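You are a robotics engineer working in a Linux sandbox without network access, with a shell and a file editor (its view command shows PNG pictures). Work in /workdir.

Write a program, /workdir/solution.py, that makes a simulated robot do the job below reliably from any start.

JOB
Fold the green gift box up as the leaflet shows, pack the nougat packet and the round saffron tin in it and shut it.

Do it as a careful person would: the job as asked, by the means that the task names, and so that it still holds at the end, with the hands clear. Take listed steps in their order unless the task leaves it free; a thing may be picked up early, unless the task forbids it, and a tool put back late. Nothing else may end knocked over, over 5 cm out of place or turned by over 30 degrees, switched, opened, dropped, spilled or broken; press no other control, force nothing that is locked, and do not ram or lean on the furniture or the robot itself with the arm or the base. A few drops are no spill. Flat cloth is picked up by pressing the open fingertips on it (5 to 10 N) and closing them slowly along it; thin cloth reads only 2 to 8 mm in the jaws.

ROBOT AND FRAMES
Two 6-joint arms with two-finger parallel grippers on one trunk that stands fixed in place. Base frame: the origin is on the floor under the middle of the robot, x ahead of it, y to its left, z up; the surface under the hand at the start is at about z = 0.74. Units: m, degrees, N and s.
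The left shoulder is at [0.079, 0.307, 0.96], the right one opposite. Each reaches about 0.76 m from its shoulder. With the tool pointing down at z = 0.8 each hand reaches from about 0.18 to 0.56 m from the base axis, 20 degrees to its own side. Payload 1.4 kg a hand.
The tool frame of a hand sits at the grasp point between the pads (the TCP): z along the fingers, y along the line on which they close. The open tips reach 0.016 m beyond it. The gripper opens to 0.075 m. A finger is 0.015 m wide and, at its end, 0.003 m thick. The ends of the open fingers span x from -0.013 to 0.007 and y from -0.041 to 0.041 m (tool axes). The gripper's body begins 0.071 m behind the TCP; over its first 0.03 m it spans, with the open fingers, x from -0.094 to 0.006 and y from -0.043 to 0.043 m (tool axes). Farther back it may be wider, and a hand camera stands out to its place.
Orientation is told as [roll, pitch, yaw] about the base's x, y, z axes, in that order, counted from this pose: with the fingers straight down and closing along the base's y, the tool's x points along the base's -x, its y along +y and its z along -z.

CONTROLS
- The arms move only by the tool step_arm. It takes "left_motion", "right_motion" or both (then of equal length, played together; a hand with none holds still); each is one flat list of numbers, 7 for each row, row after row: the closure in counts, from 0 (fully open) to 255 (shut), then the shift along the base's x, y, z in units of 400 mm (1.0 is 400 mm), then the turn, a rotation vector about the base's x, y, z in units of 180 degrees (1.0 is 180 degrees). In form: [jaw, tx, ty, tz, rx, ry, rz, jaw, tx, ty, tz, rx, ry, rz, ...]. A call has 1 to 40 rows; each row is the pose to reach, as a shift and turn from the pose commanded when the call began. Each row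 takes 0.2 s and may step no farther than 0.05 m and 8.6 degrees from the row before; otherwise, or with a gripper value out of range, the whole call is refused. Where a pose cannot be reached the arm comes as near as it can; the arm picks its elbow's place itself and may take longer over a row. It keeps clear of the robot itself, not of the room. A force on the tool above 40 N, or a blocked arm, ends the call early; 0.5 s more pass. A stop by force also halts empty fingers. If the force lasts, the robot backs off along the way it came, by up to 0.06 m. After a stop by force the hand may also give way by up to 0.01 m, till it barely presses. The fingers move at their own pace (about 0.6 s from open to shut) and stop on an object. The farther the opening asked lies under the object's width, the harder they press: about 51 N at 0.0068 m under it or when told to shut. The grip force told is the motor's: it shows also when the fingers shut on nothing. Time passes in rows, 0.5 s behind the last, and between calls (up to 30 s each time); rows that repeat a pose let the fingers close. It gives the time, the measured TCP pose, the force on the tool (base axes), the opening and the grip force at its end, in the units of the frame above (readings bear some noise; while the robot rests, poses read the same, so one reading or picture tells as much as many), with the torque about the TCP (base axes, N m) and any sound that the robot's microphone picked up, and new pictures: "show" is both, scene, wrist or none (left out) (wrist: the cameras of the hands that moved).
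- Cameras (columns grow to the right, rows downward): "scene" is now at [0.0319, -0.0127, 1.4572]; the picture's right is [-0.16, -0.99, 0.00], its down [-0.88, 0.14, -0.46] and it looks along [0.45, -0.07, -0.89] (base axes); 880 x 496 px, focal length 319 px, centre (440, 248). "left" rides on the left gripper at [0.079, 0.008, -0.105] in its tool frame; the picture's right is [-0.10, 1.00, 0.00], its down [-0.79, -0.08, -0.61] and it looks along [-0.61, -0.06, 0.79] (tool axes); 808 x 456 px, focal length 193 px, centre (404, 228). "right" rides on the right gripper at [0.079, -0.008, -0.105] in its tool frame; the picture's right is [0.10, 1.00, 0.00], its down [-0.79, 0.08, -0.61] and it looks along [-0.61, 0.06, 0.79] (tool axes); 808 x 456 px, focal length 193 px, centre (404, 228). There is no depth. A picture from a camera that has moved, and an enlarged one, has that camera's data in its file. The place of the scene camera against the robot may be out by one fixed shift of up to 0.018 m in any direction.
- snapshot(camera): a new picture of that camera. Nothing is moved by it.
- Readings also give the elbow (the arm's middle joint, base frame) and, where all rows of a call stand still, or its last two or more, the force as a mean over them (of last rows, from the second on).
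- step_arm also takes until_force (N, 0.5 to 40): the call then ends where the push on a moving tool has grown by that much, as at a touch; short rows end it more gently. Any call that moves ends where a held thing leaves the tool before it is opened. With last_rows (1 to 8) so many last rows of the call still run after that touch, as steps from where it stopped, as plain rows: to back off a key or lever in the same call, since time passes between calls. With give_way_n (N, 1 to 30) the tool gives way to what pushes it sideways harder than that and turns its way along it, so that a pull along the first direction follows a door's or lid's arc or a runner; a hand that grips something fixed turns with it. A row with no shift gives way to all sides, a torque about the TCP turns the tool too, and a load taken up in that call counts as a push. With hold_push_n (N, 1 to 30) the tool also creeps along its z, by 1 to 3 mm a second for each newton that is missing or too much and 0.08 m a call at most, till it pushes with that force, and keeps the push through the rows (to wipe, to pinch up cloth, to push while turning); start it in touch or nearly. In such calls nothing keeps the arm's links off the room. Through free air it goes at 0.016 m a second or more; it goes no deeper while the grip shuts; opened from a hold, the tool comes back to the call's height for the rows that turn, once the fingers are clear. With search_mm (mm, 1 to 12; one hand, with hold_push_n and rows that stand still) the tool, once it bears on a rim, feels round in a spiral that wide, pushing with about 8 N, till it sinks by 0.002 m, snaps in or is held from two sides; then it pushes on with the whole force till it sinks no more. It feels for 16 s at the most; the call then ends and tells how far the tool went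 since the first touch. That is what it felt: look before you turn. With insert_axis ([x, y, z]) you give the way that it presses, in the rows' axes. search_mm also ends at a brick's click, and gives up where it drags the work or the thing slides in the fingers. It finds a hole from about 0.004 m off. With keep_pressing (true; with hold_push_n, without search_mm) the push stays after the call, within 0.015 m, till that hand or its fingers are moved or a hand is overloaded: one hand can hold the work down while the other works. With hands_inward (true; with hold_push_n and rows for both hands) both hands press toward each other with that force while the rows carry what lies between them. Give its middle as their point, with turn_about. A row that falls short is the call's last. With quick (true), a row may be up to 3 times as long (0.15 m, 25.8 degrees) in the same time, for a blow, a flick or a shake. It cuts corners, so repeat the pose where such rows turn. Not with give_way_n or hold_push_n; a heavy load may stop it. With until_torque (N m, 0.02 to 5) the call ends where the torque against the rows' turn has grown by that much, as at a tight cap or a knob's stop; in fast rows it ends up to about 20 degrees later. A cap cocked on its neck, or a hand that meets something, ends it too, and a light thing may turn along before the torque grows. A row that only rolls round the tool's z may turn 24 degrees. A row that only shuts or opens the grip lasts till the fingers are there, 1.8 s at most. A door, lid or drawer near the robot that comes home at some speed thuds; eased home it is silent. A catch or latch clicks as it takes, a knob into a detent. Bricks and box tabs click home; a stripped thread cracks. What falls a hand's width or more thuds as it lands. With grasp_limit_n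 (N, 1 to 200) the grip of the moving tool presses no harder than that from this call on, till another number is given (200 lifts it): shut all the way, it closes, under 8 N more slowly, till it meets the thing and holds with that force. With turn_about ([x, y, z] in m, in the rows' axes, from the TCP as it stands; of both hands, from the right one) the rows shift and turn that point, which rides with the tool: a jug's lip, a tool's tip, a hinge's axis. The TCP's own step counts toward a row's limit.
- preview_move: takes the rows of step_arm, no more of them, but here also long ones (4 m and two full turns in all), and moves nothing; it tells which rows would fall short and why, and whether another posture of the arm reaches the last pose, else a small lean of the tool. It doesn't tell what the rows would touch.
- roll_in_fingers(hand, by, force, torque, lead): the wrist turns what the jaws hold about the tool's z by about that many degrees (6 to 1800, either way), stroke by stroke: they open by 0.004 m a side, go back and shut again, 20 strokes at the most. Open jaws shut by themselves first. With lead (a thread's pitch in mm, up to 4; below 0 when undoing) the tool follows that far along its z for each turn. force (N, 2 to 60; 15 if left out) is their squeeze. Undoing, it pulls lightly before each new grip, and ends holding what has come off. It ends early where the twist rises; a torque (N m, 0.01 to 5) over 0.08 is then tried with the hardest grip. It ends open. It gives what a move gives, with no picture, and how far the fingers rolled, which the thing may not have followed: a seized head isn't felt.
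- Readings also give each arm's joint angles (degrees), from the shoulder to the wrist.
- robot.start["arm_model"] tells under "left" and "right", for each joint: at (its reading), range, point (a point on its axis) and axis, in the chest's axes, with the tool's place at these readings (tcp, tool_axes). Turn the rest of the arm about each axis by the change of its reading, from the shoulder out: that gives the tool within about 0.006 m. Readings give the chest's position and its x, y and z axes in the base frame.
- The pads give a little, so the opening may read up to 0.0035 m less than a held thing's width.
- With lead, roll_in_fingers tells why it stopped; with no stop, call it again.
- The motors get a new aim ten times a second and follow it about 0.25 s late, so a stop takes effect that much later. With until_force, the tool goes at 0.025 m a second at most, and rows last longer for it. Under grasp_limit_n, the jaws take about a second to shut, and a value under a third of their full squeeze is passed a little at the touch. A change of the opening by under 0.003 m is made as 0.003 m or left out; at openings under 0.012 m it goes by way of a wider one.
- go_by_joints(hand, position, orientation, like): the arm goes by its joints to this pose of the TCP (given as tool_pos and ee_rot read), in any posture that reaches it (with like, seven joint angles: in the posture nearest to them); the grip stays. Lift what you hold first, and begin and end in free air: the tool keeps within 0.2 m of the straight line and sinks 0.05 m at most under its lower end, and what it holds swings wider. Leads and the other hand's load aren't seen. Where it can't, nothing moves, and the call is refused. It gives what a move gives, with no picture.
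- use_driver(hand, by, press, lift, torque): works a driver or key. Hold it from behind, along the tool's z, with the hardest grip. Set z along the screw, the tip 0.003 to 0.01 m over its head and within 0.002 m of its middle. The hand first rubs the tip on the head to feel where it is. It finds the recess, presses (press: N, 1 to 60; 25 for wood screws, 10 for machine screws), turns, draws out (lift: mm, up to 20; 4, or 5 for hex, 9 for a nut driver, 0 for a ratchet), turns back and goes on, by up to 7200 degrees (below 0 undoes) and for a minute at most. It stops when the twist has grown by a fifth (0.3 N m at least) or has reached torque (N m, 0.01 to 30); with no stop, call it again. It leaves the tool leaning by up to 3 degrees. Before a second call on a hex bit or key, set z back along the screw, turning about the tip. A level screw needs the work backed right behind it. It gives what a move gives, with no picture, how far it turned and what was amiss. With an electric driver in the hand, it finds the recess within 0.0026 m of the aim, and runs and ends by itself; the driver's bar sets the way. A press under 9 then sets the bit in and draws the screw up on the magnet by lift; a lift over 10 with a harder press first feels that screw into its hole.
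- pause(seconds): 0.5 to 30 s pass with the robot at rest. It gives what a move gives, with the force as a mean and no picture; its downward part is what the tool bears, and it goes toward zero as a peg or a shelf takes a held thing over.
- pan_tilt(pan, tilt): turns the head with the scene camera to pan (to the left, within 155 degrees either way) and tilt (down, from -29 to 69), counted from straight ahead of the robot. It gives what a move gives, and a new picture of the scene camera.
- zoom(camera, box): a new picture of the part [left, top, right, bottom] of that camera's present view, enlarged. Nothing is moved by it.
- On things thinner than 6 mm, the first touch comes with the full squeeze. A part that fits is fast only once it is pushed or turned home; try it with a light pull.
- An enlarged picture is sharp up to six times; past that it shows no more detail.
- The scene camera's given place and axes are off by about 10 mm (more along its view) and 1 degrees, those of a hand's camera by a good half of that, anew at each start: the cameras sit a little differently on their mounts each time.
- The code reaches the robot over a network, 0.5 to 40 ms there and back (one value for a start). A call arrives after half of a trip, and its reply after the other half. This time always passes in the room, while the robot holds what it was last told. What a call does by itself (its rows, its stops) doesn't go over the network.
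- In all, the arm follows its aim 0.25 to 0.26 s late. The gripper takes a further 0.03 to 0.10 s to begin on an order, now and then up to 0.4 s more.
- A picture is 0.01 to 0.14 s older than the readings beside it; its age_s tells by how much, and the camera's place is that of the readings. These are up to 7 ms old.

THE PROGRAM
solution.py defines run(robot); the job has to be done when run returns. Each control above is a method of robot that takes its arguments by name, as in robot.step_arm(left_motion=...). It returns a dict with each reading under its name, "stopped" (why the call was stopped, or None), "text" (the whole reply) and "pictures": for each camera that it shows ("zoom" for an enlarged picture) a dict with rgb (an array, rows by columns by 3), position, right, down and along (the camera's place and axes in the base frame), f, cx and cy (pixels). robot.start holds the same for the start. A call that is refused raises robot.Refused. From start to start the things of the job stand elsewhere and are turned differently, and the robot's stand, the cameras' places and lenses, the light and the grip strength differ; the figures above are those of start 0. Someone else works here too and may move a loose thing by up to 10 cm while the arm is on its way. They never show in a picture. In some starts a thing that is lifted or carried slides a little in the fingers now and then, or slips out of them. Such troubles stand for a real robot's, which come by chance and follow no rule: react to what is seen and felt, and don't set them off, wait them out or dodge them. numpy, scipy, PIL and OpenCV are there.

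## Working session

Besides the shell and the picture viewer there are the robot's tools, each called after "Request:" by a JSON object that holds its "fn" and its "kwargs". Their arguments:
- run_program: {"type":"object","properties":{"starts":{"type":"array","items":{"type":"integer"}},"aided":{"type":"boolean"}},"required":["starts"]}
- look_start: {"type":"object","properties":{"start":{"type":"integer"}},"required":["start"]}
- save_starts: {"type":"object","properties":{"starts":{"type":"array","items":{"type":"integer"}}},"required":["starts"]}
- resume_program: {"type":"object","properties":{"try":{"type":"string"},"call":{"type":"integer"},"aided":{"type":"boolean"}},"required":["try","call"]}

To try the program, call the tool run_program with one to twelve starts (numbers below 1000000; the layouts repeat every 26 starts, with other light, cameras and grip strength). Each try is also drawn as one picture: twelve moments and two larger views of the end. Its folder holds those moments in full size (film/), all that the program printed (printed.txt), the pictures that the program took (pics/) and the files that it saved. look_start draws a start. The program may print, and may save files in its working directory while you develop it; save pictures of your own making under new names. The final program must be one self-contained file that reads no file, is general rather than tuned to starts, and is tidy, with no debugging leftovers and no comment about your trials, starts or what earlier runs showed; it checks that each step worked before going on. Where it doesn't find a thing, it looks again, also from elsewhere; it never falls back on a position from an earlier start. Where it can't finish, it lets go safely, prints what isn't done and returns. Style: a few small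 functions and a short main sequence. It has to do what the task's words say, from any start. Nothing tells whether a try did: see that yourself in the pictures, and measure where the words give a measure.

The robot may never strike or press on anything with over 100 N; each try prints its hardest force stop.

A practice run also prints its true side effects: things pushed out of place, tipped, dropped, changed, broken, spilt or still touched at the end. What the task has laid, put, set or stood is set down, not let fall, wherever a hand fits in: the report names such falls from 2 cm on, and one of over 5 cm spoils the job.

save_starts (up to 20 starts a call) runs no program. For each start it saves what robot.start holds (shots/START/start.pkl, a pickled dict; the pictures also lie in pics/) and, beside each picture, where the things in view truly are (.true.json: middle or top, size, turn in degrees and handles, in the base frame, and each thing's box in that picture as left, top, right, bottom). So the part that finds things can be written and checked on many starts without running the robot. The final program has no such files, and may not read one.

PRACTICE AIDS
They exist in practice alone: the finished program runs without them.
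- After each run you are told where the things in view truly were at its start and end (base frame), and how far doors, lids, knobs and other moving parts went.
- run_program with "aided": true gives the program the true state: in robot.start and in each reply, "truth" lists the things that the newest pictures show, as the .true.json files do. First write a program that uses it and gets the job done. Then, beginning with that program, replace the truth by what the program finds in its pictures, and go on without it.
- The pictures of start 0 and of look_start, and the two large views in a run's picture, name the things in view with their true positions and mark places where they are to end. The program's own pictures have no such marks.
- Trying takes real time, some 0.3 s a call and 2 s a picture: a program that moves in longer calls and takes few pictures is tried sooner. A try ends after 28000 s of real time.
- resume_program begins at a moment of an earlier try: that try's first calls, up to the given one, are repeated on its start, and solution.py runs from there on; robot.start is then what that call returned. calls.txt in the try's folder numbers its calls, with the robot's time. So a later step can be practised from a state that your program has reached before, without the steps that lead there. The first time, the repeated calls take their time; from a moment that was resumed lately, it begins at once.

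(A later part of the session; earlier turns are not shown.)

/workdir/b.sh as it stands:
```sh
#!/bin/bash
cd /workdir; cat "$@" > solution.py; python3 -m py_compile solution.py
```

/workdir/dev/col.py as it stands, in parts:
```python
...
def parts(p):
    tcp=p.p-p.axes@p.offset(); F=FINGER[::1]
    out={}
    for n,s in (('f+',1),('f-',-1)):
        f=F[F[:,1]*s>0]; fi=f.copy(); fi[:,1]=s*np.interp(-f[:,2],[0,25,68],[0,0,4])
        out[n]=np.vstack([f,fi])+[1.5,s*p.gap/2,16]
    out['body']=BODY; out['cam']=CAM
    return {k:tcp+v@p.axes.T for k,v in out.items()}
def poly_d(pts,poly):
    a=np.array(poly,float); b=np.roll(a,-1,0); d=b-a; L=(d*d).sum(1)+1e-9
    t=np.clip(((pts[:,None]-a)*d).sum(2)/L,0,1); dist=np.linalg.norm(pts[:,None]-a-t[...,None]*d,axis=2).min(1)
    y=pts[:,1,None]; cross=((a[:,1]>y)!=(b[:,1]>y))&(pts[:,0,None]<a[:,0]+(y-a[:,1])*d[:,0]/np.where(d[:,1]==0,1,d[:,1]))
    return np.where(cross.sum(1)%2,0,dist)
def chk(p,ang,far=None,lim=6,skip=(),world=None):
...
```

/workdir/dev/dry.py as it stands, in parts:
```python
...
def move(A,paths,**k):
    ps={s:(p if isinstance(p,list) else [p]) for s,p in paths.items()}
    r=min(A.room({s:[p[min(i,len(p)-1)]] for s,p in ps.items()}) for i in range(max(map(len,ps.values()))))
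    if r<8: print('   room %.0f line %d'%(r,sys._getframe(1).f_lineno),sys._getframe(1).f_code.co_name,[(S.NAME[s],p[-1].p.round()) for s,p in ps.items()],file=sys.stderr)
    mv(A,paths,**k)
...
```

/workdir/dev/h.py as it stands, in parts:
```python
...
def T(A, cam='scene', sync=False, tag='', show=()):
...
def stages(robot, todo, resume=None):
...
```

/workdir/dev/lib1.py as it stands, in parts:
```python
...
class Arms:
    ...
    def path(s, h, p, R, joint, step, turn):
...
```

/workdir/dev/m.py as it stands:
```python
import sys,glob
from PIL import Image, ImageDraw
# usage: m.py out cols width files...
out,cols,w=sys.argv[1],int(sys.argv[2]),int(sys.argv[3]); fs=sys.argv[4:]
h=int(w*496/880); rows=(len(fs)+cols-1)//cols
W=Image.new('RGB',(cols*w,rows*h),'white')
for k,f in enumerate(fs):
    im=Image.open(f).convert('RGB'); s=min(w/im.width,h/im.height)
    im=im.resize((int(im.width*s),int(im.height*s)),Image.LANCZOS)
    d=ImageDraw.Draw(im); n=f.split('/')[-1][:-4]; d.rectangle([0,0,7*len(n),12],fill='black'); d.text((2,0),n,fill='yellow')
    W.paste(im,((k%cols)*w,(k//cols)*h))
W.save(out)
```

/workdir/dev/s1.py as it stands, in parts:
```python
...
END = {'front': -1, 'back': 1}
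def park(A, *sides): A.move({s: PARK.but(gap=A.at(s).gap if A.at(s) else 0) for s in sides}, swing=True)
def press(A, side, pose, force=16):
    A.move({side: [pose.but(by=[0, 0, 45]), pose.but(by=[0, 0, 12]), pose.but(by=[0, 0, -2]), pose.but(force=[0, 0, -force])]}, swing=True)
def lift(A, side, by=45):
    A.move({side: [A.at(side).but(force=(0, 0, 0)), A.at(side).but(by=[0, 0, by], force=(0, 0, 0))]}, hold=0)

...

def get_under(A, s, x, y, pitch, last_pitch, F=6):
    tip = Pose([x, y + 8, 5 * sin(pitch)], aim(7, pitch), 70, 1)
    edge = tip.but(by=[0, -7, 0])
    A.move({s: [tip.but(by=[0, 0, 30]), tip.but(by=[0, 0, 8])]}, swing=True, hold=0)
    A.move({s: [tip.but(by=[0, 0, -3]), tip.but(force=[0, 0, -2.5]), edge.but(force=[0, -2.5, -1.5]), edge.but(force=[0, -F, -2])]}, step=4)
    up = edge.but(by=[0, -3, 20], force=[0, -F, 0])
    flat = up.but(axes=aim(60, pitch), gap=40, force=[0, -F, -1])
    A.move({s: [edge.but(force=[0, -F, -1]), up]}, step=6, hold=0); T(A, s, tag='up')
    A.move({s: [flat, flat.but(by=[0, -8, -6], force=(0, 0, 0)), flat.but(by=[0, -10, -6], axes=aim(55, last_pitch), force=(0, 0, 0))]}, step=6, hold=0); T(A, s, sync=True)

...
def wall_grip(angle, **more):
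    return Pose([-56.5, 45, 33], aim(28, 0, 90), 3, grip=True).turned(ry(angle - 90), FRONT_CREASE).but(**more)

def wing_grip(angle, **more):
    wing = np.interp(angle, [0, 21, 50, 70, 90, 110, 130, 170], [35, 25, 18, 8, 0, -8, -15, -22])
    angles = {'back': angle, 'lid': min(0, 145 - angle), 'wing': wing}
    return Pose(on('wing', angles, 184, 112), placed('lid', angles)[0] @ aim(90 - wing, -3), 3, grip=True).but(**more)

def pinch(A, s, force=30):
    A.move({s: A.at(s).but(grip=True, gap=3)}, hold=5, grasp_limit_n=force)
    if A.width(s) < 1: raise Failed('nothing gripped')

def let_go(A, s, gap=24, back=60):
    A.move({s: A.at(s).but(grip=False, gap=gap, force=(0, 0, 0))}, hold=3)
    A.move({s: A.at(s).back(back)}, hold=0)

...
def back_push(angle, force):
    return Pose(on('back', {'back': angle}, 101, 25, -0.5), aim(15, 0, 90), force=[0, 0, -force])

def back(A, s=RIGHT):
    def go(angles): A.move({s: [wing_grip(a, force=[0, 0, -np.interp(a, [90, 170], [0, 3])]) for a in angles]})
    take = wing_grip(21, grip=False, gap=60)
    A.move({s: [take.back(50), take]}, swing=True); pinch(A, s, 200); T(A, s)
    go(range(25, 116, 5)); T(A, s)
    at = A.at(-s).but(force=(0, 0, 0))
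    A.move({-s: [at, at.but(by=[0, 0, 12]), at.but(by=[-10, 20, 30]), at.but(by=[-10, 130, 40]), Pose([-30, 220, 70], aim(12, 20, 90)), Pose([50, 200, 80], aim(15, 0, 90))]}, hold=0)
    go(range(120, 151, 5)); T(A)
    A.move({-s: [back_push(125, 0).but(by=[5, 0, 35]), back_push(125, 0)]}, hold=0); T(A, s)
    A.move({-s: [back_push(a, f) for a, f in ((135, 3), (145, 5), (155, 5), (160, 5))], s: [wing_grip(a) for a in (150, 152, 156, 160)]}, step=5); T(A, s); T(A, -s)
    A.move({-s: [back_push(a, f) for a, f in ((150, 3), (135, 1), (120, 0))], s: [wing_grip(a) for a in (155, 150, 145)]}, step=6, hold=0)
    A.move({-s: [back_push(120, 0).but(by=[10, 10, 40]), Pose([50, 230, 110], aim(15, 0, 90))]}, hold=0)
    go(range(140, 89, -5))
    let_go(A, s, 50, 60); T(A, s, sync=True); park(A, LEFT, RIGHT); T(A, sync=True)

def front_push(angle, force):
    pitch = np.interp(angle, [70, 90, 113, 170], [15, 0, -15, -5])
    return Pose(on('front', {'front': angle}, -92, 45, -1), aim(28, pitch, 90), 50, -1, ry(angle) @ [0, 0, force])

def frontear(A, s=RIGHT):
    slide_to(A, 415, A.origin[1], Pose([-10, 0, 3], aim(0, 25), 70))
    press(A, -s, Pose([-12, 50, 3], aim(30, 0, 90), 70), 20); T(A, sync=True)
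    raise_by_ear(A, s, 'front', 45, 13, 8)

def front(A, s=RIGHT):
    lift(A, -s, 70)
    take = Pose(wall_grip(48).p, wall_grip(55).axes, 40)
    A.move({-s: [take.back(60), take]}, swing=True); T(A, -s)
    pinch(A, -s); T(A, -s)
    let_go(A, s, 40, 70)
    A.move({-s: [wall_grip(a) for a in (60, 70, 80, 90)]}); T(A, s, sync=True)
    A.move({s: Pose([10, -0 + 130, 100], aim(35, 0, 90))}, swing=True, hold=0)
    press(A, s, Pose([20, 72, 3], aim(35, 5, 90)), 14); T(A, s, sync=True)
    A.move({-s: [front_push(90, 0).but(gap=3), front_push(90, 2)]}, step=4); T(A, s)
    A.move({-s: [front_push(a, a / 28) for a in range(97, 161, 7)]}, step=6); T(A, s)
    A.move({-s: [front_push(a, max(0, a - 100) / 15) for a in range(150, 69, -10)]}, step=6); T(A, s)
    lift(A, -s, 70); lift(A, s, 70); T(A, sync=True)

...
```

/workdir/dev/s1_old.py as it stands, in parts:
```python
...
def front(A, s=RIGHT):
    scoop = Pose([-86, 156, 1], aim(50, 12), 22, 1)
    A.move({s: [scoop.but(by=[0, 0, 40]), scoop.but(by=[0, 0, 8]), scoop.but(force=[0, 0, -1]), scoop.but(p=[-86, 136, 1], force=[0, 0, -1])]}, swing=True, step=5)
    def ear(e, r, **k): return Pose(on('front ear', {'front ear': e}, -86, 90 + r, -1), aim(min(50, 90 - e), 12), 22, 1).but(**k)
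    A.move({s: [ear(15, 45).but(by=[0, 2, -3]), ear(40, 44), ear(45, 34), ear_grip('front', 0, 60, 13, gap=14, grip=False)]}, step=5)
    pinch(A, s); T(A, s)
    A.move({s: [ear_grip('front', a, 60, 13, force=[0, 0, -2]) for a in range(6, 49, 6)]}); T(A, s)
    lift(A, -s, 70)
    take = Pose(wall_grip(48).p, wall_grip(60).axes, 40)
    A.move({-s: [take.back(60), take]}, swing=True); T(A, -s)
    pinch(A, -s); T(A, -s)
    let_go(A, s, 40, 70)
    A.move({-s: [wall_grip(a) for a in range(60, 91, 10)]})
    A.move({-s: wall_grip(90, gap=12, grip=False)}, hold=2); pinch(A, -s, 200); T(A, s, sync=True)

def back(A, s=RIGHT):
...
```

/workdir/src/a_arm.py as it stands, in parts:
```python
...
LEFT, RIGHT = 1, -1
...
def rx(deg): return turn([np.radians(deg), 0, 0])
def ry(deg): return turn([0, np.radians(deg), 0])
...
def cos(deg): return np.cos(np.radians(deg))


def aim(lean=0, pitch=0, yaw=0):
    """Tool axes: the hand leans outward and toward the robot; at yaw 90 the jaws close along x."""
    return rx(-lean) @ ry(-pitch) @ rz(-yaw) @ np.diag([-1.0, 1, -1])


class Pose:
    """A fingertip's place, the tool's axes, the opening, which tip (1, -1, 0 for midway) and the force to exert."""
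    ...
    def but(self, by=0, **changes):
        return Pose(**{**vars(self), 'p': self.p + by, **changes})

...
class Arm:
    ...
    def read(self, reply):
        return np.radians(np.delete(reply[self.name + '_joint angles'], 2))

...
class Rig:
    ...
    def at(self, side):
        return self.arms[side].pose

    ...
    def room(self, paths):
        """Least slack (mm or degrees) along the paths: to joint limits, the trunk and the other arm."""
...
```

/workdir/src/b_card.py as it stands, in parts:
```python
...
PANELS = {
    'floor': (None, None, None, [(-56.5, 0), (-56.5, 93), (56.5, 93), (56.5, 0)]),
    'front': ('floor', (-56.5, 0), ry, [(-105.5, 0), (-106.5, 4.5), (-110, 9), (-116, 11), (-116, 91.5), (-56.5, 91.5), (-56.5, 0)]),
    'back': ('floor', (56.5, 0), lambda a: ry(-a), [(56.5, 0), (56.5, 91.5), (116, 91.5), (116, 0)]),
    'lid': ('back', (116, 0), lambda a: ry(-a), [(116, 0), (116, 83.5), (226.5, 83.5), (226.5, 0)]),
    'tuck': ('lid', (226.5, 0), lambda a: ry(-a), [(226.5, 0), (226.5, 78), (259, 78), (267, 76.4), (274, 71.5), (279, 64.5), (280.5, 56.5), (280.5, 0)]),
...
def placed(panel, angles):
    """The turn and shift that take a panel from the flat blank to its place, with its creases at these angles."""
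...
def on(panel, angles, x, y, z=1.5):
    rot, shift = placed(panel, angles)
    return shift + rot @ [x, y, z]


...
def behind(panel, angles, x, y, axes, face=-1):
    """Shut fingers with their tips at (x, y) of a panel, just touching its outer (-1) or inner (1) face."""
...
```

View /workdir/pics/a.png

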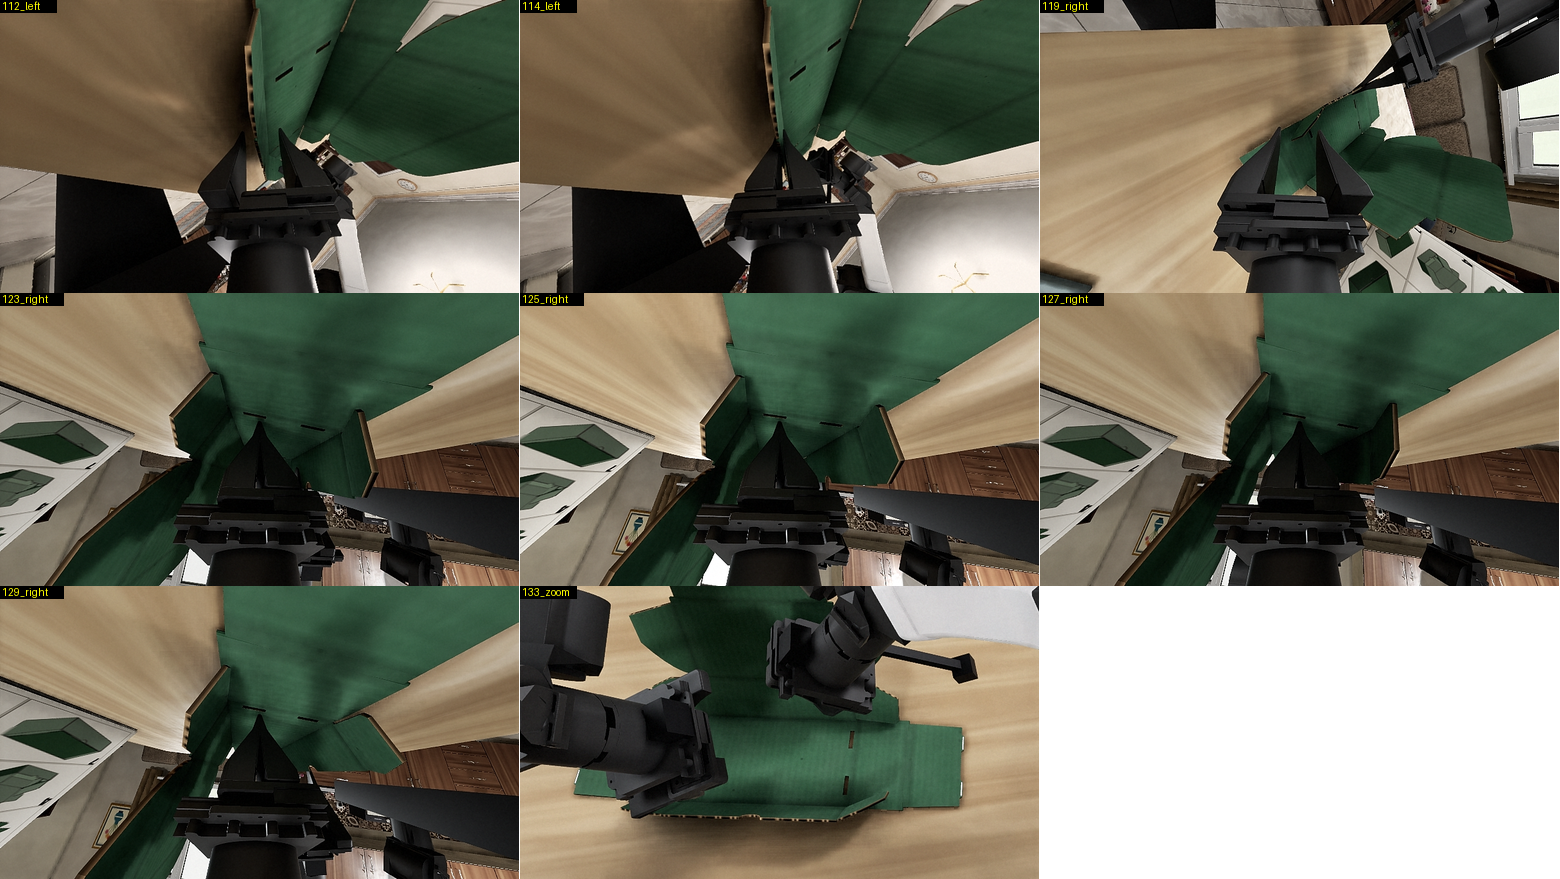

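```bash
cd /workdir; python3 - <<'E'
s=open('dev/s1.py').read()
s=s.replace("return Pose(on('back', {'back': angle}, 101, 25, -0.5), aim(15, 0, 90), force=[0, 0, -force])",
 "return Pose(on('back', {'back': angle}, 110, 25, -0.5), aim(15, -10, 90), force=ry(-np.interp(angle, [130, 170], [158, 175])) @ [0, 0, force])")
s=s.replace("back_push(125, 0).but(by=[5, 0, 35]), back_push(125, 0)]","back_push(125, 0).but(by=[-5, 0, 35]), back_push(125, 0).but(by=[-12, 0, 0])]")
s=s.replace("[back_push(a, f) for a, f in ((135, 3), (145, 5), (155, 5), (160, 5))], s: [wing_grip(a) for a in (150, 152, 156, 160)]}, step=5); T(A, s); T(A, -s)",
 "[back_push(a, f).but(by=[-10, 0, 0]) for a, f in ((135, 4), (145, 7), (155, 8), (168, 9))], s: [wing_grip(a) for a in (150, 155, 162, 170)]}, step=5); T(A, s, show=['back wall', 'right back ear'])")
s=s.replace("[back_push(a, f) for a, f in ((150, 3), (135, 1), (120, 0))]","[back_push(a, f).but(by=[-10, 0, 0]) for a, f in ((150, 3), (135, 1), (120, 0))]")
a=s.index('def front_push'); b=s.index('def frontear')
s=s[:a]+'''def front_push(angle, force):
    pitch = np.interp(angle, [50, 90, 125, 170], [30, 5, -12, -5])
    spot = behind('front', {'front': angle}, -100, 30, aim(30, pitch, 90))
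    return spot.but(force=ry(angle + np.interp(angle, [90, 120, 170], [0, 15, 5])) @ [0, 0, force])

'''+s[b:]
a=s.index('    A.move({-s: [wall_grip(a) for a in (60, 70'); 
s=s[:a]+'''    A.move({-s: [wall_grip(a, force=[0, 0, -2]) for a in (60, 70, 80, 90, 100, 112)]}); T(A, s)
    A.move({-s: [wall_grip(a) for a in (100, 85, 70, 55)]})
    let_go(A, -s, 40, 60); park(A, LEFT, RIGHT); T(A, sync=True)

def crease(A, s=RIGHT):
    press(A, -s, Pose([28, 68, 3], aim(35, 5, 90)), 18); T(A, sync=True)
    start = front_push(50, 0).but(by=[-10, 0, -5])
    A.move({s: [start.back(60), start]}, swing=True); T(A, s)
    for angles in (range(50, 91, 10), range(100, 121, 10), range(130, 151, 10), (160, 168)):
        A.move({s: [front_push(a, np.interp(a, [50, 90, 130, 168], [0, 3.5, 5.5, 8])) for a in angles]}, step=6); T(A, s)
    A.move({s: [front_push(a, max(0, a - 100) / 12) for a in range(155, 69, -12)]}, step=8)
    lift(A, s, 70); lift(A, -s, 70); T(A, sync=True)

def run(robot):
    stages(robot, [back, frontear, front, crease], ('049_start0', 'backear'))
'''
s=s.replace("pinch(A, -s); T(A, -s)\n    let_go(A, s, 40, 70)","pinch(A, -s, 200)\n    let_go(A, s, 40, 70)")
open('dev/s1.py','w').write(s)
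E
./b.sh src/a_arm.py src/b_card.py dev/h.py dev/s1.py; python3 dev/dry.py
cat > /tmp/t1.py <<'E'
import sys; sys.path.insert(0,'/workdir/dev')
from col import *
for a in (50,70,90,110,130,150,168):
    p=front_push(a,0); print(a,p.p,chk(p,{'front':a,'back':90,'front ear':20 if a<100 else 0},skip=['front']),room(RIGHT,[p],415,(130,170,210),Pose([28, 68, 3], aim(35, 5, 90))), chk(Pose([28, 68, 3], aim(35, 5, 90)),{'front':a,'back':90,'lid':5},skip=['floor']))
E
python3 /tmp/t1.py
```

```text
50 [-91.9  30.   28.6]  [50, 50, 50] table/f+:-0 back ear/f+:5 table/f-:-0 lid/body:-0 wing/body:-1
70 [-77.6  30.   40.1]  [53, 53, 53] table/f+:-0 back ear/f+:5 table/f-:-0 lid/body:-0 wing/body:-1
90 [-62.3  30.   45. ]  [34, 34, 34] table/f+:-0 back ear/f+:5 table/f-:-0 lid/body:-0 wing/body:-1
110 [-45.7  30.   43.9]  [22, 22, 22] table/f+:-0 back ear/f+:5 table/f-:-0 lid/body:-0 wing/body:-1
130 [-32.4  30.   38. ]  [18, 18, -99] table/f+:-0 back ear/f+:5 table/f-:-0 lid/body:-0 wing/body:-1
150 [-21.4  30.   27.7]  [18, 18, -99] table/f+:-0 back ear/f+:5 table/f-:-0 lid/body:-0 wing/body:-1
168 [-14.9  30.   15.2]  [17, 17, 17] table/f+:-0 back ear/f+:5 table/f-:-0 lid/body:-0 wing/body:-1[345, 50, 740.0]
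ok
```

```bash
cd /workdir; sed -i 's/Pose(\[28, 68, 3\], aim(35, 5, 90))/Pose([28, 68, 3], aim(35, 13, 90))/' dev/s1.py; ./b.sh src/a_arm.py src/b_card.py dev/h.py dev/s1.py; python3 dev/dry.py
```

```text
[345, 50, 740.0]
ok
```

Request:
{"fn": "resume_program", "kwargs": {"try": "049_start0", "call": 40, "aided": true}}

```text
start 0: the program ran to its end; ended at 250 s after 81 calls; force stops 0; side effects: none; picture: runs/052_start0/film.png
truly, at the start (base frame, m): green gift box middle [0.345, 0.05, 0.741], turned -90.0 degrees; nougat packet middle [0.385, -0.315, 0.756], turned -75.0 degrees; green gift box inside top [0.349, 0.05, 0.743], turned -90.0 degrees; round saffron tin middle [0.296, -0.338, 0.756], turned -75.0 degrees; sweets board middle [0.339, -0.327, 0.744], turned -75.0 degrees; green gift box left inner wall middle [0.345, 0.238, 0.741], turned to 0.0 degrees (shut 90.0, open 0.0); green gift box left wall top middle [0.345, 0.206, 0.741], turned to 0.0 degrees (shut 90.0, open 0.0); green gift box right inner wall middle [0.345, -0.138, 0.741], turned to 0.0 degrees (shut 90.0, open 0.0); green gift box left outer wall middle [0.345, 0.173, 0.741], turned to -0.0 degrees (shut 90.0, open 0.0); green gift box right wall top middle [0.345, -0.106, 0.741], turned to 0.0 degrees (shut 90.0, open 0.0); green gift box left front ear middle [0.26, 0.165, 0.741], turned to -0.0 degrees (shut 90.0, open 0.0); green gift box right outer wall middle [0.345, -0.073, 0.741], turned to -0.0 degrees (shut 90.0, open 0.0); green gift box left back ear middle [0.43, 0.165, 0.741], turned to 0.0 degrees (shut 90.0, open 0.0); green gift box right back ear middle [0.43, -0.065, 0.741], turned to 0.0 degrees (shut 90.0, open 0.0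); green gift box right front ear middle [0.26, -0.065, 0.741], turned to -0.0 degrees (shut 90.0, open 0.0); green gift box right lid wing middle [0.516, -0.054, 0.741], turned to 0.0 degrees (shut 90.0, open 0.0)
truly, at the end (base frame, m): green gift box middle [0.417, 0.133, 0.741], turned -84.0 degrees; nougat packet middle [0.385, -0.315, 0.756], turned -75.0 degrees; green gift box inside top [0.421, 0.134, 0.743], turned -84.0 degrees; round saffron tin middle [0.296, -0.338, 0.756], turned -75.0 degrees; green gift box left lid wing middle [0.489, 0.245, 0.853], turned to 0.0 degrees (shut 90.0, open 0.0); green gift box left back ear middle [0.472, 0.254, 0.768], turned to -6.2 degrees (shut 90.0, open 0.0); green gift box front wall middle [0.351, 0.127, 0.769], turned to 70.0 degrees (shut 90.0, open 0.0); green gift box lid middle [0.499, 0.142, 0.852], turned to 6.7 degrees (shut 90.0, open 0.0); green gift box left outer wall middle [0.405, 0.256, 0.742], turned to 0.6 degrees (shut 90.0, open 0.0); green gift box back wall middle [0.481, 0.14, 0.77], turned to 73.4 degrees (shut 90.0, open 0.0); green gift box left front ear middle [0.339, 0.241, 0.768], turned to -1.3 degrees (shut 90.0, open 0.0); green gift box left wall top middle [0.401, 0.289, 0.742], turned to 0.4 degrees (shut 90.0, open 0.0); green gift box right front ear middle [0.366, 0.013, 0.769], turned to 9.6 degrees (shut 90.0, open 0.0); green gift box left inner wall middle [0.398, 0.321, 0.743], turned to 0.0 degrees (shut 90.0, open 0.0); green gift box tuck flap middle [0.513, 0.143, 0.932], turned to -0.0 degrees (shut 90.0, open 0.0); green gift box right outer wall middle [0.429, 0.011, 0.741], turned to 0.0 degrees (shut 90.0, open 0.0)
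truly, parts that move: green gift box left inner wall turns from 90 (shut) to 0 (open) degrees: 0 at the start, 0 to 0 on the way, 0 at the end; green gift box left wall top turns from 90 (shut) to 0 (open) degrees: 0 at the start, 0 to 0.4 on the way, 0.4 at the end; green gift box right inner wall turns from 90 (shut) to 0 (open) degrees: 0 at the start, 0 to 1.4 on the way, 1.3 at the end; green gift box left outer wall turns from 90 (shut) to 0 (open) degrees: -0 at the start, -0 to 2 on the way, 0.6 at the end; green gift box right wall top turns from 90 (shut) to 0 (open) degrees: 0 at the start, 0 to 2.6 on the way, 1.1 at the end; green gift box left front ear turns from 90 (shut) to 0 (open) degrees: -0 at the start, -1.3 to 1.3 on the way, -1.3 at the end; green gift box right outer wall turns from 90 (shut) to 0 (open) degrees: -0 at the start, -8.3 to 0.7 on the way, 0 at the end; green gift box left back ear turns from 90 (shut) to 0 (open) degrees: 0 at the start, -16.3 to 0 on the way, -6.2 at the end
| l[-1. -1. -2.] w0 r[-3. -2.  8.] w2
T50  BW=135 L=12 RLW=-16 box [-14.   3.   1.] 4.0 tilt 0 | l[-3.  2. -1.] w0 r[-3. -2.  8.] w2
T52  BW=145 L=2 LBE=-16 RBE=-17 RLW=-18 back wall@[19.  8. 18.] box [-13.   5.   1.] 5.0 tilt 0 right back ear@[  34. -106.   23.] | l[ 2.  4. 15.] w0 r[-1. -2. 18.] w2
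T58  L=8 LBE=-6 RBE=-3 box [-9.  2.  1.] 1.0 tilt 0 | l[-2.  1.  0.] w0 r[ 0. -1. -1.] w50
T60  LBE=-6 RBE=-3 box [0. 0. 1.] 0.0 tilt 0 | l[-2. -1. -1.] w0 r[ 2.  1. -1.] w50
== back ends at call 60
T64  BW=74 L=7 LBE=-6 RBE=-3 box [-13.  -1.   1.] -1.0 tilt 0 | l[ 3. -1. -1.] w70 r[2. 1. 1.] w50
T68  BW=74 L=7 LBE=-6 RBE=-3 box [-2. -3.  1.] 1.0 tilt 0 | l[2. 4. 0.] w70 r[2. 0. 2.] w50
T71  BW=74 L=7 LBE=-6 RBE=-3 box [0. 0. 1.] 0.0 tilt 0 | l[-6.  2. -2.] w70 r[2. 0. 3.] w50
T75 up BW=74 LBE=-6 RFE=18 box [0. 0. 1.] 0.0 tilt 0 | l[-6.  2. -2.] w70 r[ 1. -6. -2.] w71
T77  BW=74 LBE=-6 RFE=8 box [0. 1. 1.] -1.0 tilt 0 | l[-6.  2. -1.] w70 r[-4.  1. -0.] w39
T85 up BW=74 LBE=-6 RFE=31 box [0. 0. 1.] 0.0 tilt 0 | l[-6.  2. -1.] w70 r[ -0. -10.   1.] w70
T87  BW=74 LBE=-6 RFE=23 box [0. 0. 1.] 0.0 tilt 0 | l[-7.  2. -1.] w70 r[-4.  1. -0.] w39
T90  BW=74 LBE=-6 RFE=45 box [0. 0. 1.] 0.0 tilt 0 | l[-7.  2. -1.] w70 r[ 2. -1.  1.] w2
T92  BW=74 FW=46 LBE=-6 RBE=-3 RFE=46 box [0. 0. 1.] 0.0 tilt 0 | l[-7.  2. -2.] w70 r[-1.  2. -4.] w2
== frontear ends at call 92
T95  BW=74 FW=44 RBE=-3 RFE=44 box [0. 3. 4.] 1.0 tilt 3 | l[ 1.  2. -0.] w40 r[-0.  1.  0.] w2
T100  BW=74 FW=106 LBE=-6 RBE=-3 RFE=24 ROW=-5 RWT=3 box [23. -6.  5.] 0.0 tilt 2 | l[15. -4. -4.] w2 r[0. 0. 3.] w40
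T105  LBE=-6 RBE=-3 RFE=24 box [-6.  2.  1.] 0.0 tilt 0 | l[-4. -1. -2.] w40 r[ 0. -1.  0.] w40
== front ends at call 105
T107  BW=73 FW=53 L=7 LBE=-6 RBE=-3 box [1. 0. 1.] 0.0 tilt 0 | l[-8.  2. -2.] w0 r[ 0.  1. -1.] w40
T109  BW=73 FW=53 L=7 LBE=-6 RFE=24 box [0. 0. 1.] 0.0 tilt 0 | l[-8.  2. -2.] w0 r[-2.  1. -0.] w0
T111  BW=73 FW=92 L=7 LBE=-6 RFE=24 box [ 3. -1.  2.] 2.0 tilt 0 | l[-8.  2. -2.] w0 r[ 9.  4. -1.] w0
T113  BW=73 FW=109 L=7 LBE=-6 LOW=2 RBE=-3 RFE=23 ROW=-6 box [ 4. -2.  4.] 3.0 tilt 2 | l[-7.  2. -1.] w0 r[-4.  5.  2.] w0
T115  BW=73 FW=114 L=7 LBE=-6 LOW=2 RBE=-3 RFE=22 ROW=-8 box [ 4. -1.  5.] 3.0 tilt 2 | l[-7.  2. -1.] w0 r[-18.   4.  12.] w0
T117  BW=73 FW=134 LBE=-6 RBE=-3 box [ 4. -1.  1.] 3.0 tilt 0 | l[-7.  3. -2.] w0 r[-25.   6.   0.] w0
T121  BW=73 FW=70 L=7 LBE=-6 RFE=10 box [ 9. -3.  1.] 6.0 tilt 0 | l[ 2. -3. -0.] w0 r[ 2.  0. -2.] w0
== crease ends at call 121
```

```bash
cd /workdir; ls runs/052_start0/pics/*.png | xargs -n1 basename | tr '\n' ' '; P=($(ls runs/052_start0/pics/*.png)); n=${#P[@]}; python3 dev/m.py pics/a.png 2 800 ${P[3]} ${P[4]} ${P[$((n-3))]} ${P[$((n-2))]}; grep -l '=17[0-9]' runs/*/printed.txt; grep -h '=1[4-7][0-9]' runs/0[0-4]*/printed.txt | cut -c1-150 | head
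```

```text
056_right.png 060_right.png 062_right.png 066_zoom.png 069_right.png 071_right.png 079_right.png 081_zoom.png 087_zoom.png 092_zoom.png 096_zoom.png 100_right.png 103_right.png 112_right.png 114_right.png 118_right.png 120_right.png 124_left.png 129_right.png 135_zoom.png 138_zoom.png 140_right.png 142_right.png 144_right.png 146_right.png 149_right.png 153_zoom.png runs/029_start0/printed.txt
T41 at 178 RFE=171 box [ 1. 15.  1.] -2.0 tilt 0 | l[-8.  0. -0.] w60 r[ 4. -6.  2.] w0
T43 press RFE=172 box [ 1. 15.  1.] -2.0 tilt 0 | l[-8.  0. -0.] w60 r[ 3. -6.  0.] w0
T50  BW=141 FW=84 L=-30 RBE=-9 RFE=34 ROW=-2 box [-12.  23.  48.] 3.0 tilt 25 front wall@[-81.  18.  48.] right back ear@[ 16. -92.  82.] | l[-11.   8
```

View /workdir/pics/a.png

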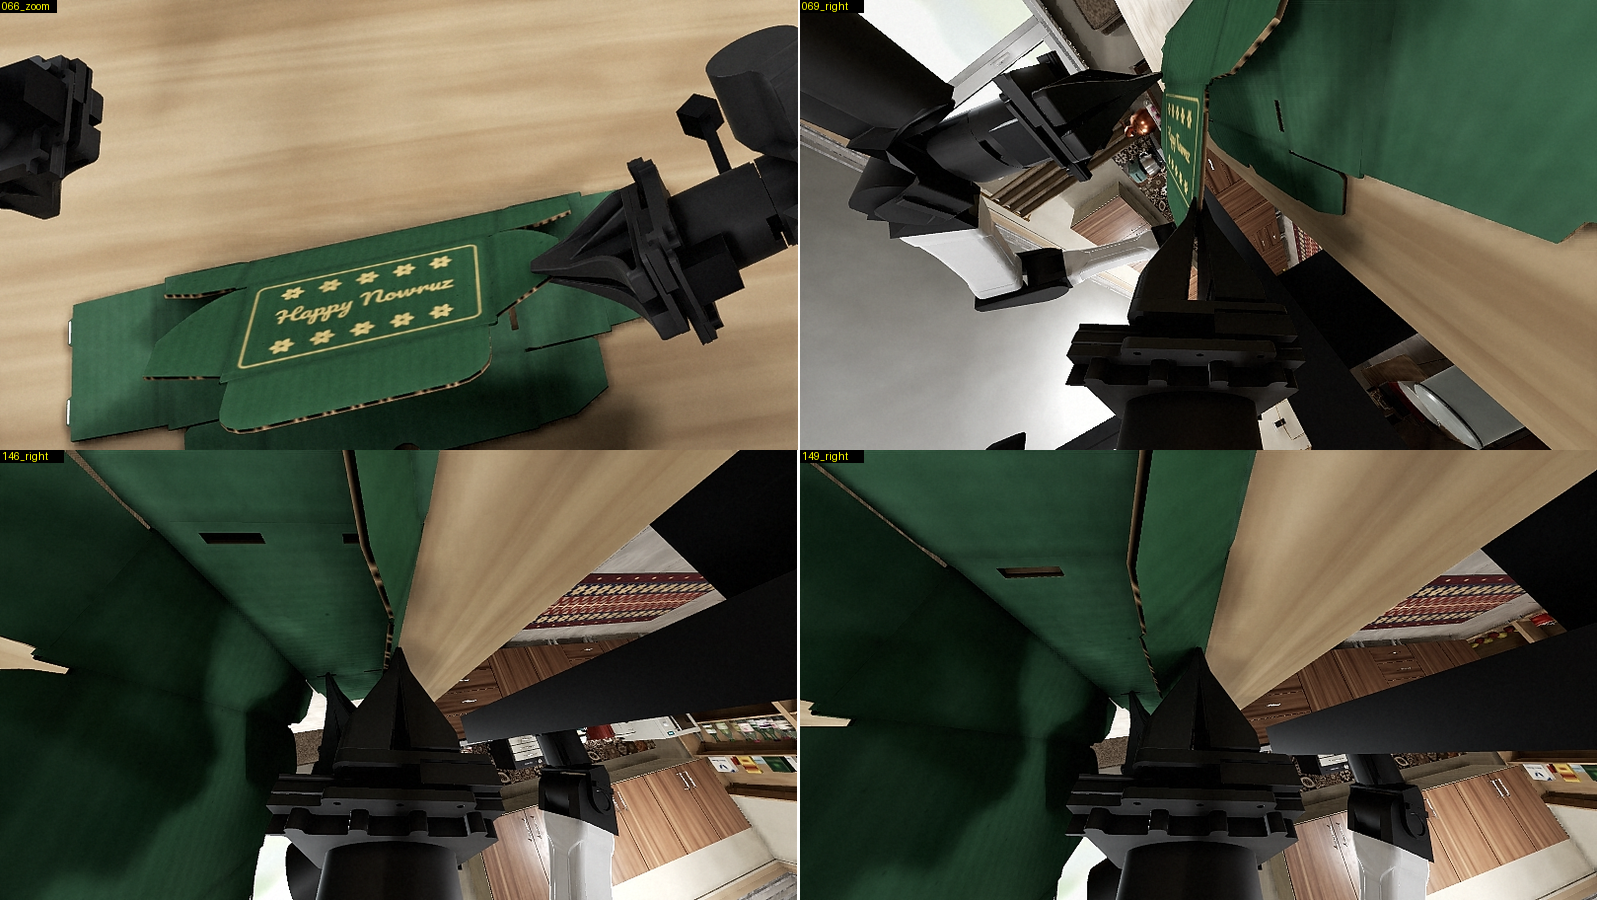

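```bash
cd /workdir; cat >> dev/col.py <<'E'
def clear(p,ang,far=None,skip=(),cap=25,near=16):
    """least clearance of the hand, leaving out skipped panels for the fingers and the table near the tips"""
    P=parts(p); best=cap
    for k,v in P.items():
        if k[0]=='f': v=v[::3]
        w=v[np.linalg.norm(v-p.p,axis=1)>near] if k[0]=='f' else v
        best=min(best,w[:,2].min())
        for sgn,an in ((1,ang),(-1,far or ang)):
            for n in PANELS:
                if n in skip and k[0]=='f' and sgn>0: continue
                r,s=placed(n,an); q=(w*[1,sgn,1]-s)@r; q=q[np.abs(q[:,2]-1.5)<best+1.5]
                if len(q): best=min(best,np.hypot(poly_d(q[:,:2],PANELS[n][3]),q[:,2]-1.5).min()-1.5)
    return best
E
cat > /tmp/t1.py <<'E'
import sys; sys.path.insert(0,'/workdir/dev')
from col import *
wall=sys.argv[1]; sg=END[wall]
for e in (-15,20,50,80,110,140,160):
    ang={'front':75,'back':75,'lid':7,wall+' ear':e}
    if wall=='back': ang['front ear']=75
    res=[]
    for yaw in (0,30,60,90):
      for lean in (10,20,30,40,50):
        for pitch in (-10,0,10,20,30,40):
            ax=aim(lean,pitch,yaw); p=behind(wall+' ear',ang,sg*80,126,ax)
            off=np.linalg.norm(p.p-on(wall+' ear',ang,sg*80,126))
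            if off>14: continue
            c=clear(p,ang,skip=[wall+' ear'],cap=16)
            if c<7: continue
            r=min(room(LEFT,[p],390,(130,210))+room(RIGHT,[p],390,(130,210)))
            if r>10: res.append((round(c),round(off),r,(lean,pitch,yaw)))
    res.sort(key=lambda t:-(t[0]-t[1]*.7+min(t[2],40)*.15))
    print(wall,e,len(res),res[:9])
E
(python3 /tmp/t1.py front > /tmp/o1 &  python3 /tmp/t1.py back > /tmp/o2; wait); cat /tmp/o1 /tmp/o2
```

```text
front -15 10 [(16, 9, 42, (20, 20, 90)), (16, 9, 40, (30, 20, 90)), (16, 4, 16, (20, 30, 90)), (16, 5, 17, (10, 30, 90)), (16, 5, 13, (40, 30, 90)), (14, 8, 46, (10, 20, 90)), (16, 5, 12, (30, 30, 90)), (16, 9, 16, (40, 20, 90)), (15, 13, 53, (20, 10, 90))]
front 20 12 [(16, 6, 27, (40, 30, 90)), (16, 9, 44, (30, 20, 90)), (15, 6, 26, (30, 30, 90)), (16, 7, 24, (40, 20, 90)), (16, 11, 27, (40, 30, 60)), (16, 12, 30, (30, 10, 90)), (16, 13, 25, (30, 30, 60)), (12, 12, 43, (50, 20, 60)), (11, 11, 56, (20, 20, 90))]
front 50 43 [(16, 6, 39, (50, 10, 0)), (16, 7, 59, (50, 0, 0)), (16, 7, 65, (50, 20, 60)), (16, 7, 39, (40, 10, 0)), (16, 6, 33, (50, 20, 30)), (16, 7, 36, (40, 30, 90)), (16, 8, 47, (40, 30, 60)), (16, 5, 22, (50, 20, 0)), (16, 9, 59, (40, 0, 0))]
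front 80 64 [(16, 3, 50, (50, 10, 0)), (16, 4, 50, (20, 10, 0)), (16, 4, 50, (30, 10, 0)), (16, 4, 50, (40, 10, 0)), (16, 4, 44, (50, 20, 30)), (16, 3, 32, (40, 20, 0)), (16, 3, 32, (50, 20, 0)), (16, 5, 50, (10, 10, 0)), (16, 5, 43, (40, 20, 30))]
front 110 68 [(16, 3, 62, (40, 10, 30)), (16, 4, 62, (20, 10, 30)), (16, 4, 44, (20, 20, 30)), (16, 4, 62, (30, 10, 30)), (16, 4, 44, (30, 20, 30)), (16, 4, 44, (40, 20, 30)), (16, 4, 62, (50, 10, 30)), (16, 4, 44, (50, 20, 30)), (16, 4, 96, (50, 10, 60))]
front 140 57 [(16, 3, 109, (40, 0, 60)), (16, 4, 110, (20, 0, 60)), (16, 4, 109, (30, 0, 60)), (16, 4, 102, (50, 0, 60)), (16, 5, 40, (40, 0, 90)), (16, 6, 65, (30, 0, 0)), (16, 6, 64, (40, 0, 0)), (16, 6, 64, (50, 0, 0)), (16, 6, 55, (20, 10, 30))]
front 160 39 [(16, 5, 78, (20, -10, 90)), (16, 5, 55, (30, -10, 90)), (15, 5, 119, (30, -10, 60)), (15, 5, 105, (40, -10, 60)), (16, 7, 59, (10, 0, 0)), (16, 7, 57, (20, 0, 0)), (14, 5, 83, (50, -10, 60)), (15, 4, 27, (40, -10, 90)), (15, 7, 56, (30, 0, 0))]
back -15 0 []
back 20 6 [(16, 7, 35, (50, 0, 0)), (16, 11, 93, (50, 10, 0)), (13, 7, 42, (50, 0, 30)), (16, 13, 119, (40, 10, 0)), (14, 11, 100, (50, 10, 30)), (12, 9, 64, (40, 0, 0))]
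back 50 24 [(16, 5, 105, (50, 20, 30)), (16, 5, 105, (50, 20, 60)), (16, 6, 49, (50, 0, 0)), (16, 7, 101, (40, 20, 0)), (16, 7, 105, (50, 10, 0)), (16, 7, 101, (50, 20, 0)), (16, 7, 88, (50, 30, 0)), (16, 7, 98, (50, 30, 30)), (16, 9, 110, (40, 30, 60))]
back 80 34 [(16, 4, 87, (40, 30, 30)), (16, 4, 87, (50, 30, 30)), (16, 5, 90, (50, 20, 0)), (15, 4, 87, (30, 30, 30)), (16, 6, 67, (30, 40, 0)), (16, 6, 76, (40, 30, 0)), (16, 6, 67, (40, 40, 0)), (16, 6, 76, (50, 30, 0)), (16, 6, 67, (50, 40, 0))]
back 110 31 [(16, 3, 76, (50, 30, 0)), (16, 5, 86, (40, 30, 30)), (16, 5, 39, (50, 10, 90)), (16, 6, 59, (40, 10, 90)), (14, 5, 74, (50, 20, 90)), (16, 8, 75, (10, 40, 30)), (13, 4, 87, (50, 30, 30)), (16, 9, 73, (30, 10, 90)), (13, 5, 84, (40, 20, 90))]
back 140 31 [(16, 4, 79, (30, 40, 60)), (16, 5, 74, (10, 40, 0)), (16, 5, 84, (20, 40, 30)), (16, 5, 84, (30, 40, 30)), (16, 5, 81, (10, 40, 60)), (16, 5, 79, (20, 40, 60)), (16, 5, 104, (30, 20, 90)), (16, 6, 83, (10, 40, 30)), (16, 6, 109, (20, 30, 60))]
back 160 21 [(16, 4, 85, (30, 40, 60)), (16, 4, 77, (10, 40, 90)), (16, 4, 101, (20, 30, 90)), (16, 4, 73, (20, 40, 90)), (16, 4, 109, (30, 20, 90)), (16, 5, 89, (10, 40, 60)), (16, 5, 86, (20, 40, 60)), (16, 5, 105, (10, 30, 90)), (16, 5, 114, (20, 20, 90))]
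```

```bash
cd /workdir; python3 - <<'E'
s=open('dev/s1.py').read()
s=s[:s.index('def run(robot)')]
s=s.replace("def get_under(A, s, x, y, pitch, last_pitch, F=6):","def get_under(A, s, x, y, pitch, last_pitch, F=6, lean=7):").replace("aim(7, pitch), 70, 1)","aim(lean, pitch), 70, 1)")
open('dev/s1.py','w').write(s)
open('dev/s2.py','w').write('''
def keyed(x, table):
    table = np.array(table, float)
    return [np.interp(x, table[:, 0], column) for column in table.T[1:]]

EAR_AIM = {'front': [(-15, 25, 20, 90), (20, 35, 22, 90), (50, 45, 20, 70), (80, 40, 15, 55), (110, 35, 10, 55), (140, 30, 0, 65), (160, 25, -10, 75)],
           'back': [(-15, 52, 0, 0), (20, 50, 5, 0), (50, 50, 20, 25), (80, 40, 30, 35), (110, 38, 32, 45), (140, 30, 38, 60), (160, 25, 38, 65)]}
HOLD = Pose([0, 60, 3], aim(35, 3, 90), 60)

def ear_push(wall, stands, ear, force):
    angles = {wall: stands + np.interp(ear, [0, 40, 90, 160], [0, 6, 0, -10]), wall + ' ear': ear}
    spot = behind(wall + ' ear', angles, END[wall] * 80, 128, aim(*keyed(ear, EAR_AIM[wall])))
    return spot.but(force=placed(wall + ' ear', angles)[0] @ [0, 0, force])

def fold_ear(A, s, wall, stands):
    start = ear_push(wall, stands, -15, 0)
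    A.move({s: [start.back(65), start]}, swing=True); T(A, s)
    for angles in (range(0, 61, 15), range(75, 121, 15), (135, 150, 160)):
        A.move({s: [ear_push(wall, stands, e, 0.3 + e / 85) for e in angles]}, step=8); T(A, s)
    A.move({s: [ear_push(wall, stands, e, max(0, e - 90) / 50) for e in (140, 120, 100, 80, 65)]}, step=10, hold=0)
    A.move({s: A.at(s).back(70)}, hold=0); T(A, s, sync=True)

def ears_r(A, s=RIGHT):
    press(A, -s, HOLD, 16); T(A, sync=True)
    fold_ear(A, s, 'front', 71); fold_ear(A, s, 'back', 73)

def flap_tip(outer, curl, y=197):
    return on('inner', {'outer': outer, 'top': curl, 'inner': curl}, -6, y, -1)

def flap_up(A, s=RIGHT):
    pitch = 15 if s == RIGHT else 25
    get_under(A, s, 0, 218.5, pitch, pitch, 7, 20)
    A.move({s: [Pose(flap_tip(a, a / 4, 203), aim(min(60, 85 - 1.3 * a), pitch), 40, 1, rx(a) @ [0, 0, a / 50]) for a in (15, 25, 35, 45, 55)]}, step=8); T(A, s)
    A.move({s: [Pose(flap_tip(a, a / 6, 203), aim(min(60, 85 - 1.3 * a), pitch), 40, 1) for a in (45, 35, 25, 18)]}, step=10, hold=0)
    A.move({s: A.at(s).back(50)}, hold=0); T(A, s, sync=True)

def roll_pose(outer, curl, lean, fy, fz):
    inner = flap_tip(outer, curl)
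    gap = min((96.5 + (90 - outer) - inner[1]) / cos(lean), np.interp(outer, [35, 80], [0, 75]))
    return Pose(inner, aim(lean, 22), gap, -1, [0, fy, fz])

ROLL = [(20, 2, 62, 0, 0), (35, 6, 60, -.3, .5), (50, 11, 60, -.8, .5), (65, 16, 60, -1.3, .3), (80, 22, 55, -2, 0), (90, 30, 45, -2.5, -1),
        (90, 38, 36, -2.5, -2), (90, 45, 28, -2.5, -2.5), (90, 53, 20, -2, -3), (90, 62, 12, -1.5, -3.5), (90, 72, 5, -1, -3), (90, 82, 0, 0, -2)]

def roll(A, s=RIGHT):
    path = [roll_pose(*k) for k in ROLL]
    A.move({s: [path[0].back(50), path[0]]}); T(A, s)
    for part in (path[1:4], path[4:6], path[6:8], path[8:10], path[10:]):
        A.move({s: part}, step=7); T(A, s)
    A.move({s: Pose([-6, 90, 24], aim(0, 22), 8, 0, [0, 0, -1], grip=True)}, hold=5, grasp_limit_n=30); T(A, s)
    let_go(A, s, 35, 70); T(A, s); T(A, sync=True)

def run(robot):
    stages(robot, [ears_r, flap_up, roll], ('052_start0', 'crease'))
''')
E
./b.sh src/a_arm.py src/b_card.py dev/h.py dev/s1.py dev/s2.py; python3 dev/dry.py
cat > /tmp/t1.py <<'E'
import sys; sys.path.insert(0,'/workdir/dev')
from col import *
for k in ROLL:
    p=roll_pose(*k); print(k,p.p,round(p.gap),chk(p,{'front':85,'back':88,'lid':7,'front ear':90,'back ear':90,'outer':k[0],'top':k[1],'inner':k[1]},far={'front':85,'back':88,'lid':7},lim=4),room(LEFT,[p],400,(130,210)),room(RIGHT,[p],400,(130,210)))
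E
python3 /tmp/t1.py
```

```text
(20, 2, 62, 0, 0) [ -6.  190.7  37.5] -51 inner/f-:-1 [62, 62] [62, 62]
(35, 6, 60, -0.3, 0.5) [ -6.  174.4  66. ] -46 inner/f-:-1 [62, 62] [62, 62]
(50, 11, 60, -0.8, 0.5) [ -6.  148.4  88.2] -24 inner/f+:-0 inner/f-:-1 [62, 62] [62, 62]
(65, 16, 60, -1.3, 0.3) [ -6.  116.9  99.9] 9 inner/f+:3 inner/f-:-1 [62, 62] [62, 62]
(80, 22, 55, -2, 0) [-6.  82.6 99.4] 42 outer/f+:2 top/f+:1 inner/f+:3 inner/f-:-1 [62, 62] [62, 62]
(90, 30, 45, -2.5, -1) [-6.  57.8 87.7] 55 outer/f+:1 inner/f-:-1 wing/f-:1 [62, 62] [62, 62]
(90, 38, 36, -2.5, -2) [-6.  52.4 77.6] 54 outer/f+:2 inner/f-:-1 wing/f-:-1 [62, 62] [62, 62]
(90, 45, 28, -2.5, -2.5) [-6.  50.1 67.9] 53 outer/f+:2 inner/f-:-1 wing/f-:-1 [62, 62] [62, 62]
(90, 53, 20, -2, -3) [-6.  50.2 56.6] 49 outer/f+:2 wing/f+:-1 lid/f-:-1 inner/f-:-1 wing/f-:0 lid/body:-1 tuck/body:-1 wing/body:1 [62, 62] [62, 62]
(90, 62, 12, -1.5, -3.5) [-6.  53.9 44.6] 44 outer/f+:3 wing/f+:-1 lid/f-:-0 inner/f-:-1 lid/body:-1 tuck/body:1 wing/body:-1 [62, 62] [62, 62]
(90, 72, 5, -1, -3) [-6.  62.  33.4] 35 outer/f+:3 wing/f+:-1 lid/f-:-1 inner/f-:-1 lid/body:-1 wing/body:-1 [62, 62] [62, 62]
(90, 82, 0, 0, -2) [-6.  73.2 25.6] 23 outer/f+:3 top/f+:3 wing/f+:-1 lid/f-:-1 inner/f-:-1 lid/body:0 wing/body:0 [62, 62] [62, 62][345, 50, 740.0]
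ok
```

```bash
cd /workdir; python3 - <<'E'
s=open('dev/s2.py').read()
s=s.replace("gap = min((96.5 + (90 - outer) - inner[1]) / cos(lean), np.interp(outer, [35, 80], [0, 75]))","gap = (96.5 - inner[1]) / cos(lean) if outer == 90 else np.interp(outer, [40, 80], [0, 44])")
s=s.replace("aim(lean, 22)","aim(lean, 30)").replace("aim(0, 22)","aim(0, 30)")
open('dev/s2.py','w').write(s)
E
./b.sh src/a_arm.py src/b_card.py dev/h.py dev/s1.py dev/s2.py; python3 dev/dry.py; python3 /tmp/t1.py
```

```text
(20, 2, 62, 0, 0) [ -6.  190.7  37.5] 0 inner/f+:0 inner/f-:-1 [51, 51] [51, 51]
(35, 6, 60, -0.3, 0.5) [ -6.  174.4  66. ] 0 inner/f+:1 inner/f-:-1 [51, 51] [51, 51]
(50, 11, 60, -0.8, 0.5) [ -6.  148.4  88.2] 11 inner/f-:-1 [51, 51] [51, 51]
(65, 16, 60, -1.3, 0.3) [ -6.  116.9  99.9] 28 inner/f-:-1 [51, 51] [51, 51]
(80, 22, 55, -2, 0) [-6.  82.6 99.4] 44 outer/f+:2 top/f+:2 inner/f-:-1 [51, 51] [51, 51]
(90, 30, 45, -2.5, -1) [-6.  57.8 87.7] 55 front ear/f+:4 outer/f+:1 inner/f-:-1 [51, 51] [51, 51]
(90, 38, 36, -2.5, -2) [-6.  52.4 77.6] 54 outer/f+:1 inner/f-:-1 [51, 51] [51, 51]
(90, 45, 28, -2.5, -2.5) [-6.  50.1 67.9] 53 outer/f+:2 inner/f-:-1 [51, 51] [51, 51]
(90, 53, 20, -2, -3) [-6.  50.2 56.6] 49 outer/f+:2 inner/f-:-1 [51, 51] [51, 51]
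(90, 62, 12, -1.5, -3.5) [-6.  53.9 44.6] 44 outer/f+:2 inner/f-:-1 [51, 51] [51, 51]
(90, 72, 5, -1, -3) [-6.  62.  33.4] 35 outer/f+:3 inner/f-:-1 [51, 51] [51, 51]
(90, 82, 0, 0, -2) [-6.  73.2 25.6] 23 outer/f+:3 top/f+:3 inner/f-:-1 [51, 51] [51, 51][345, 50, 740.0]
ok
```

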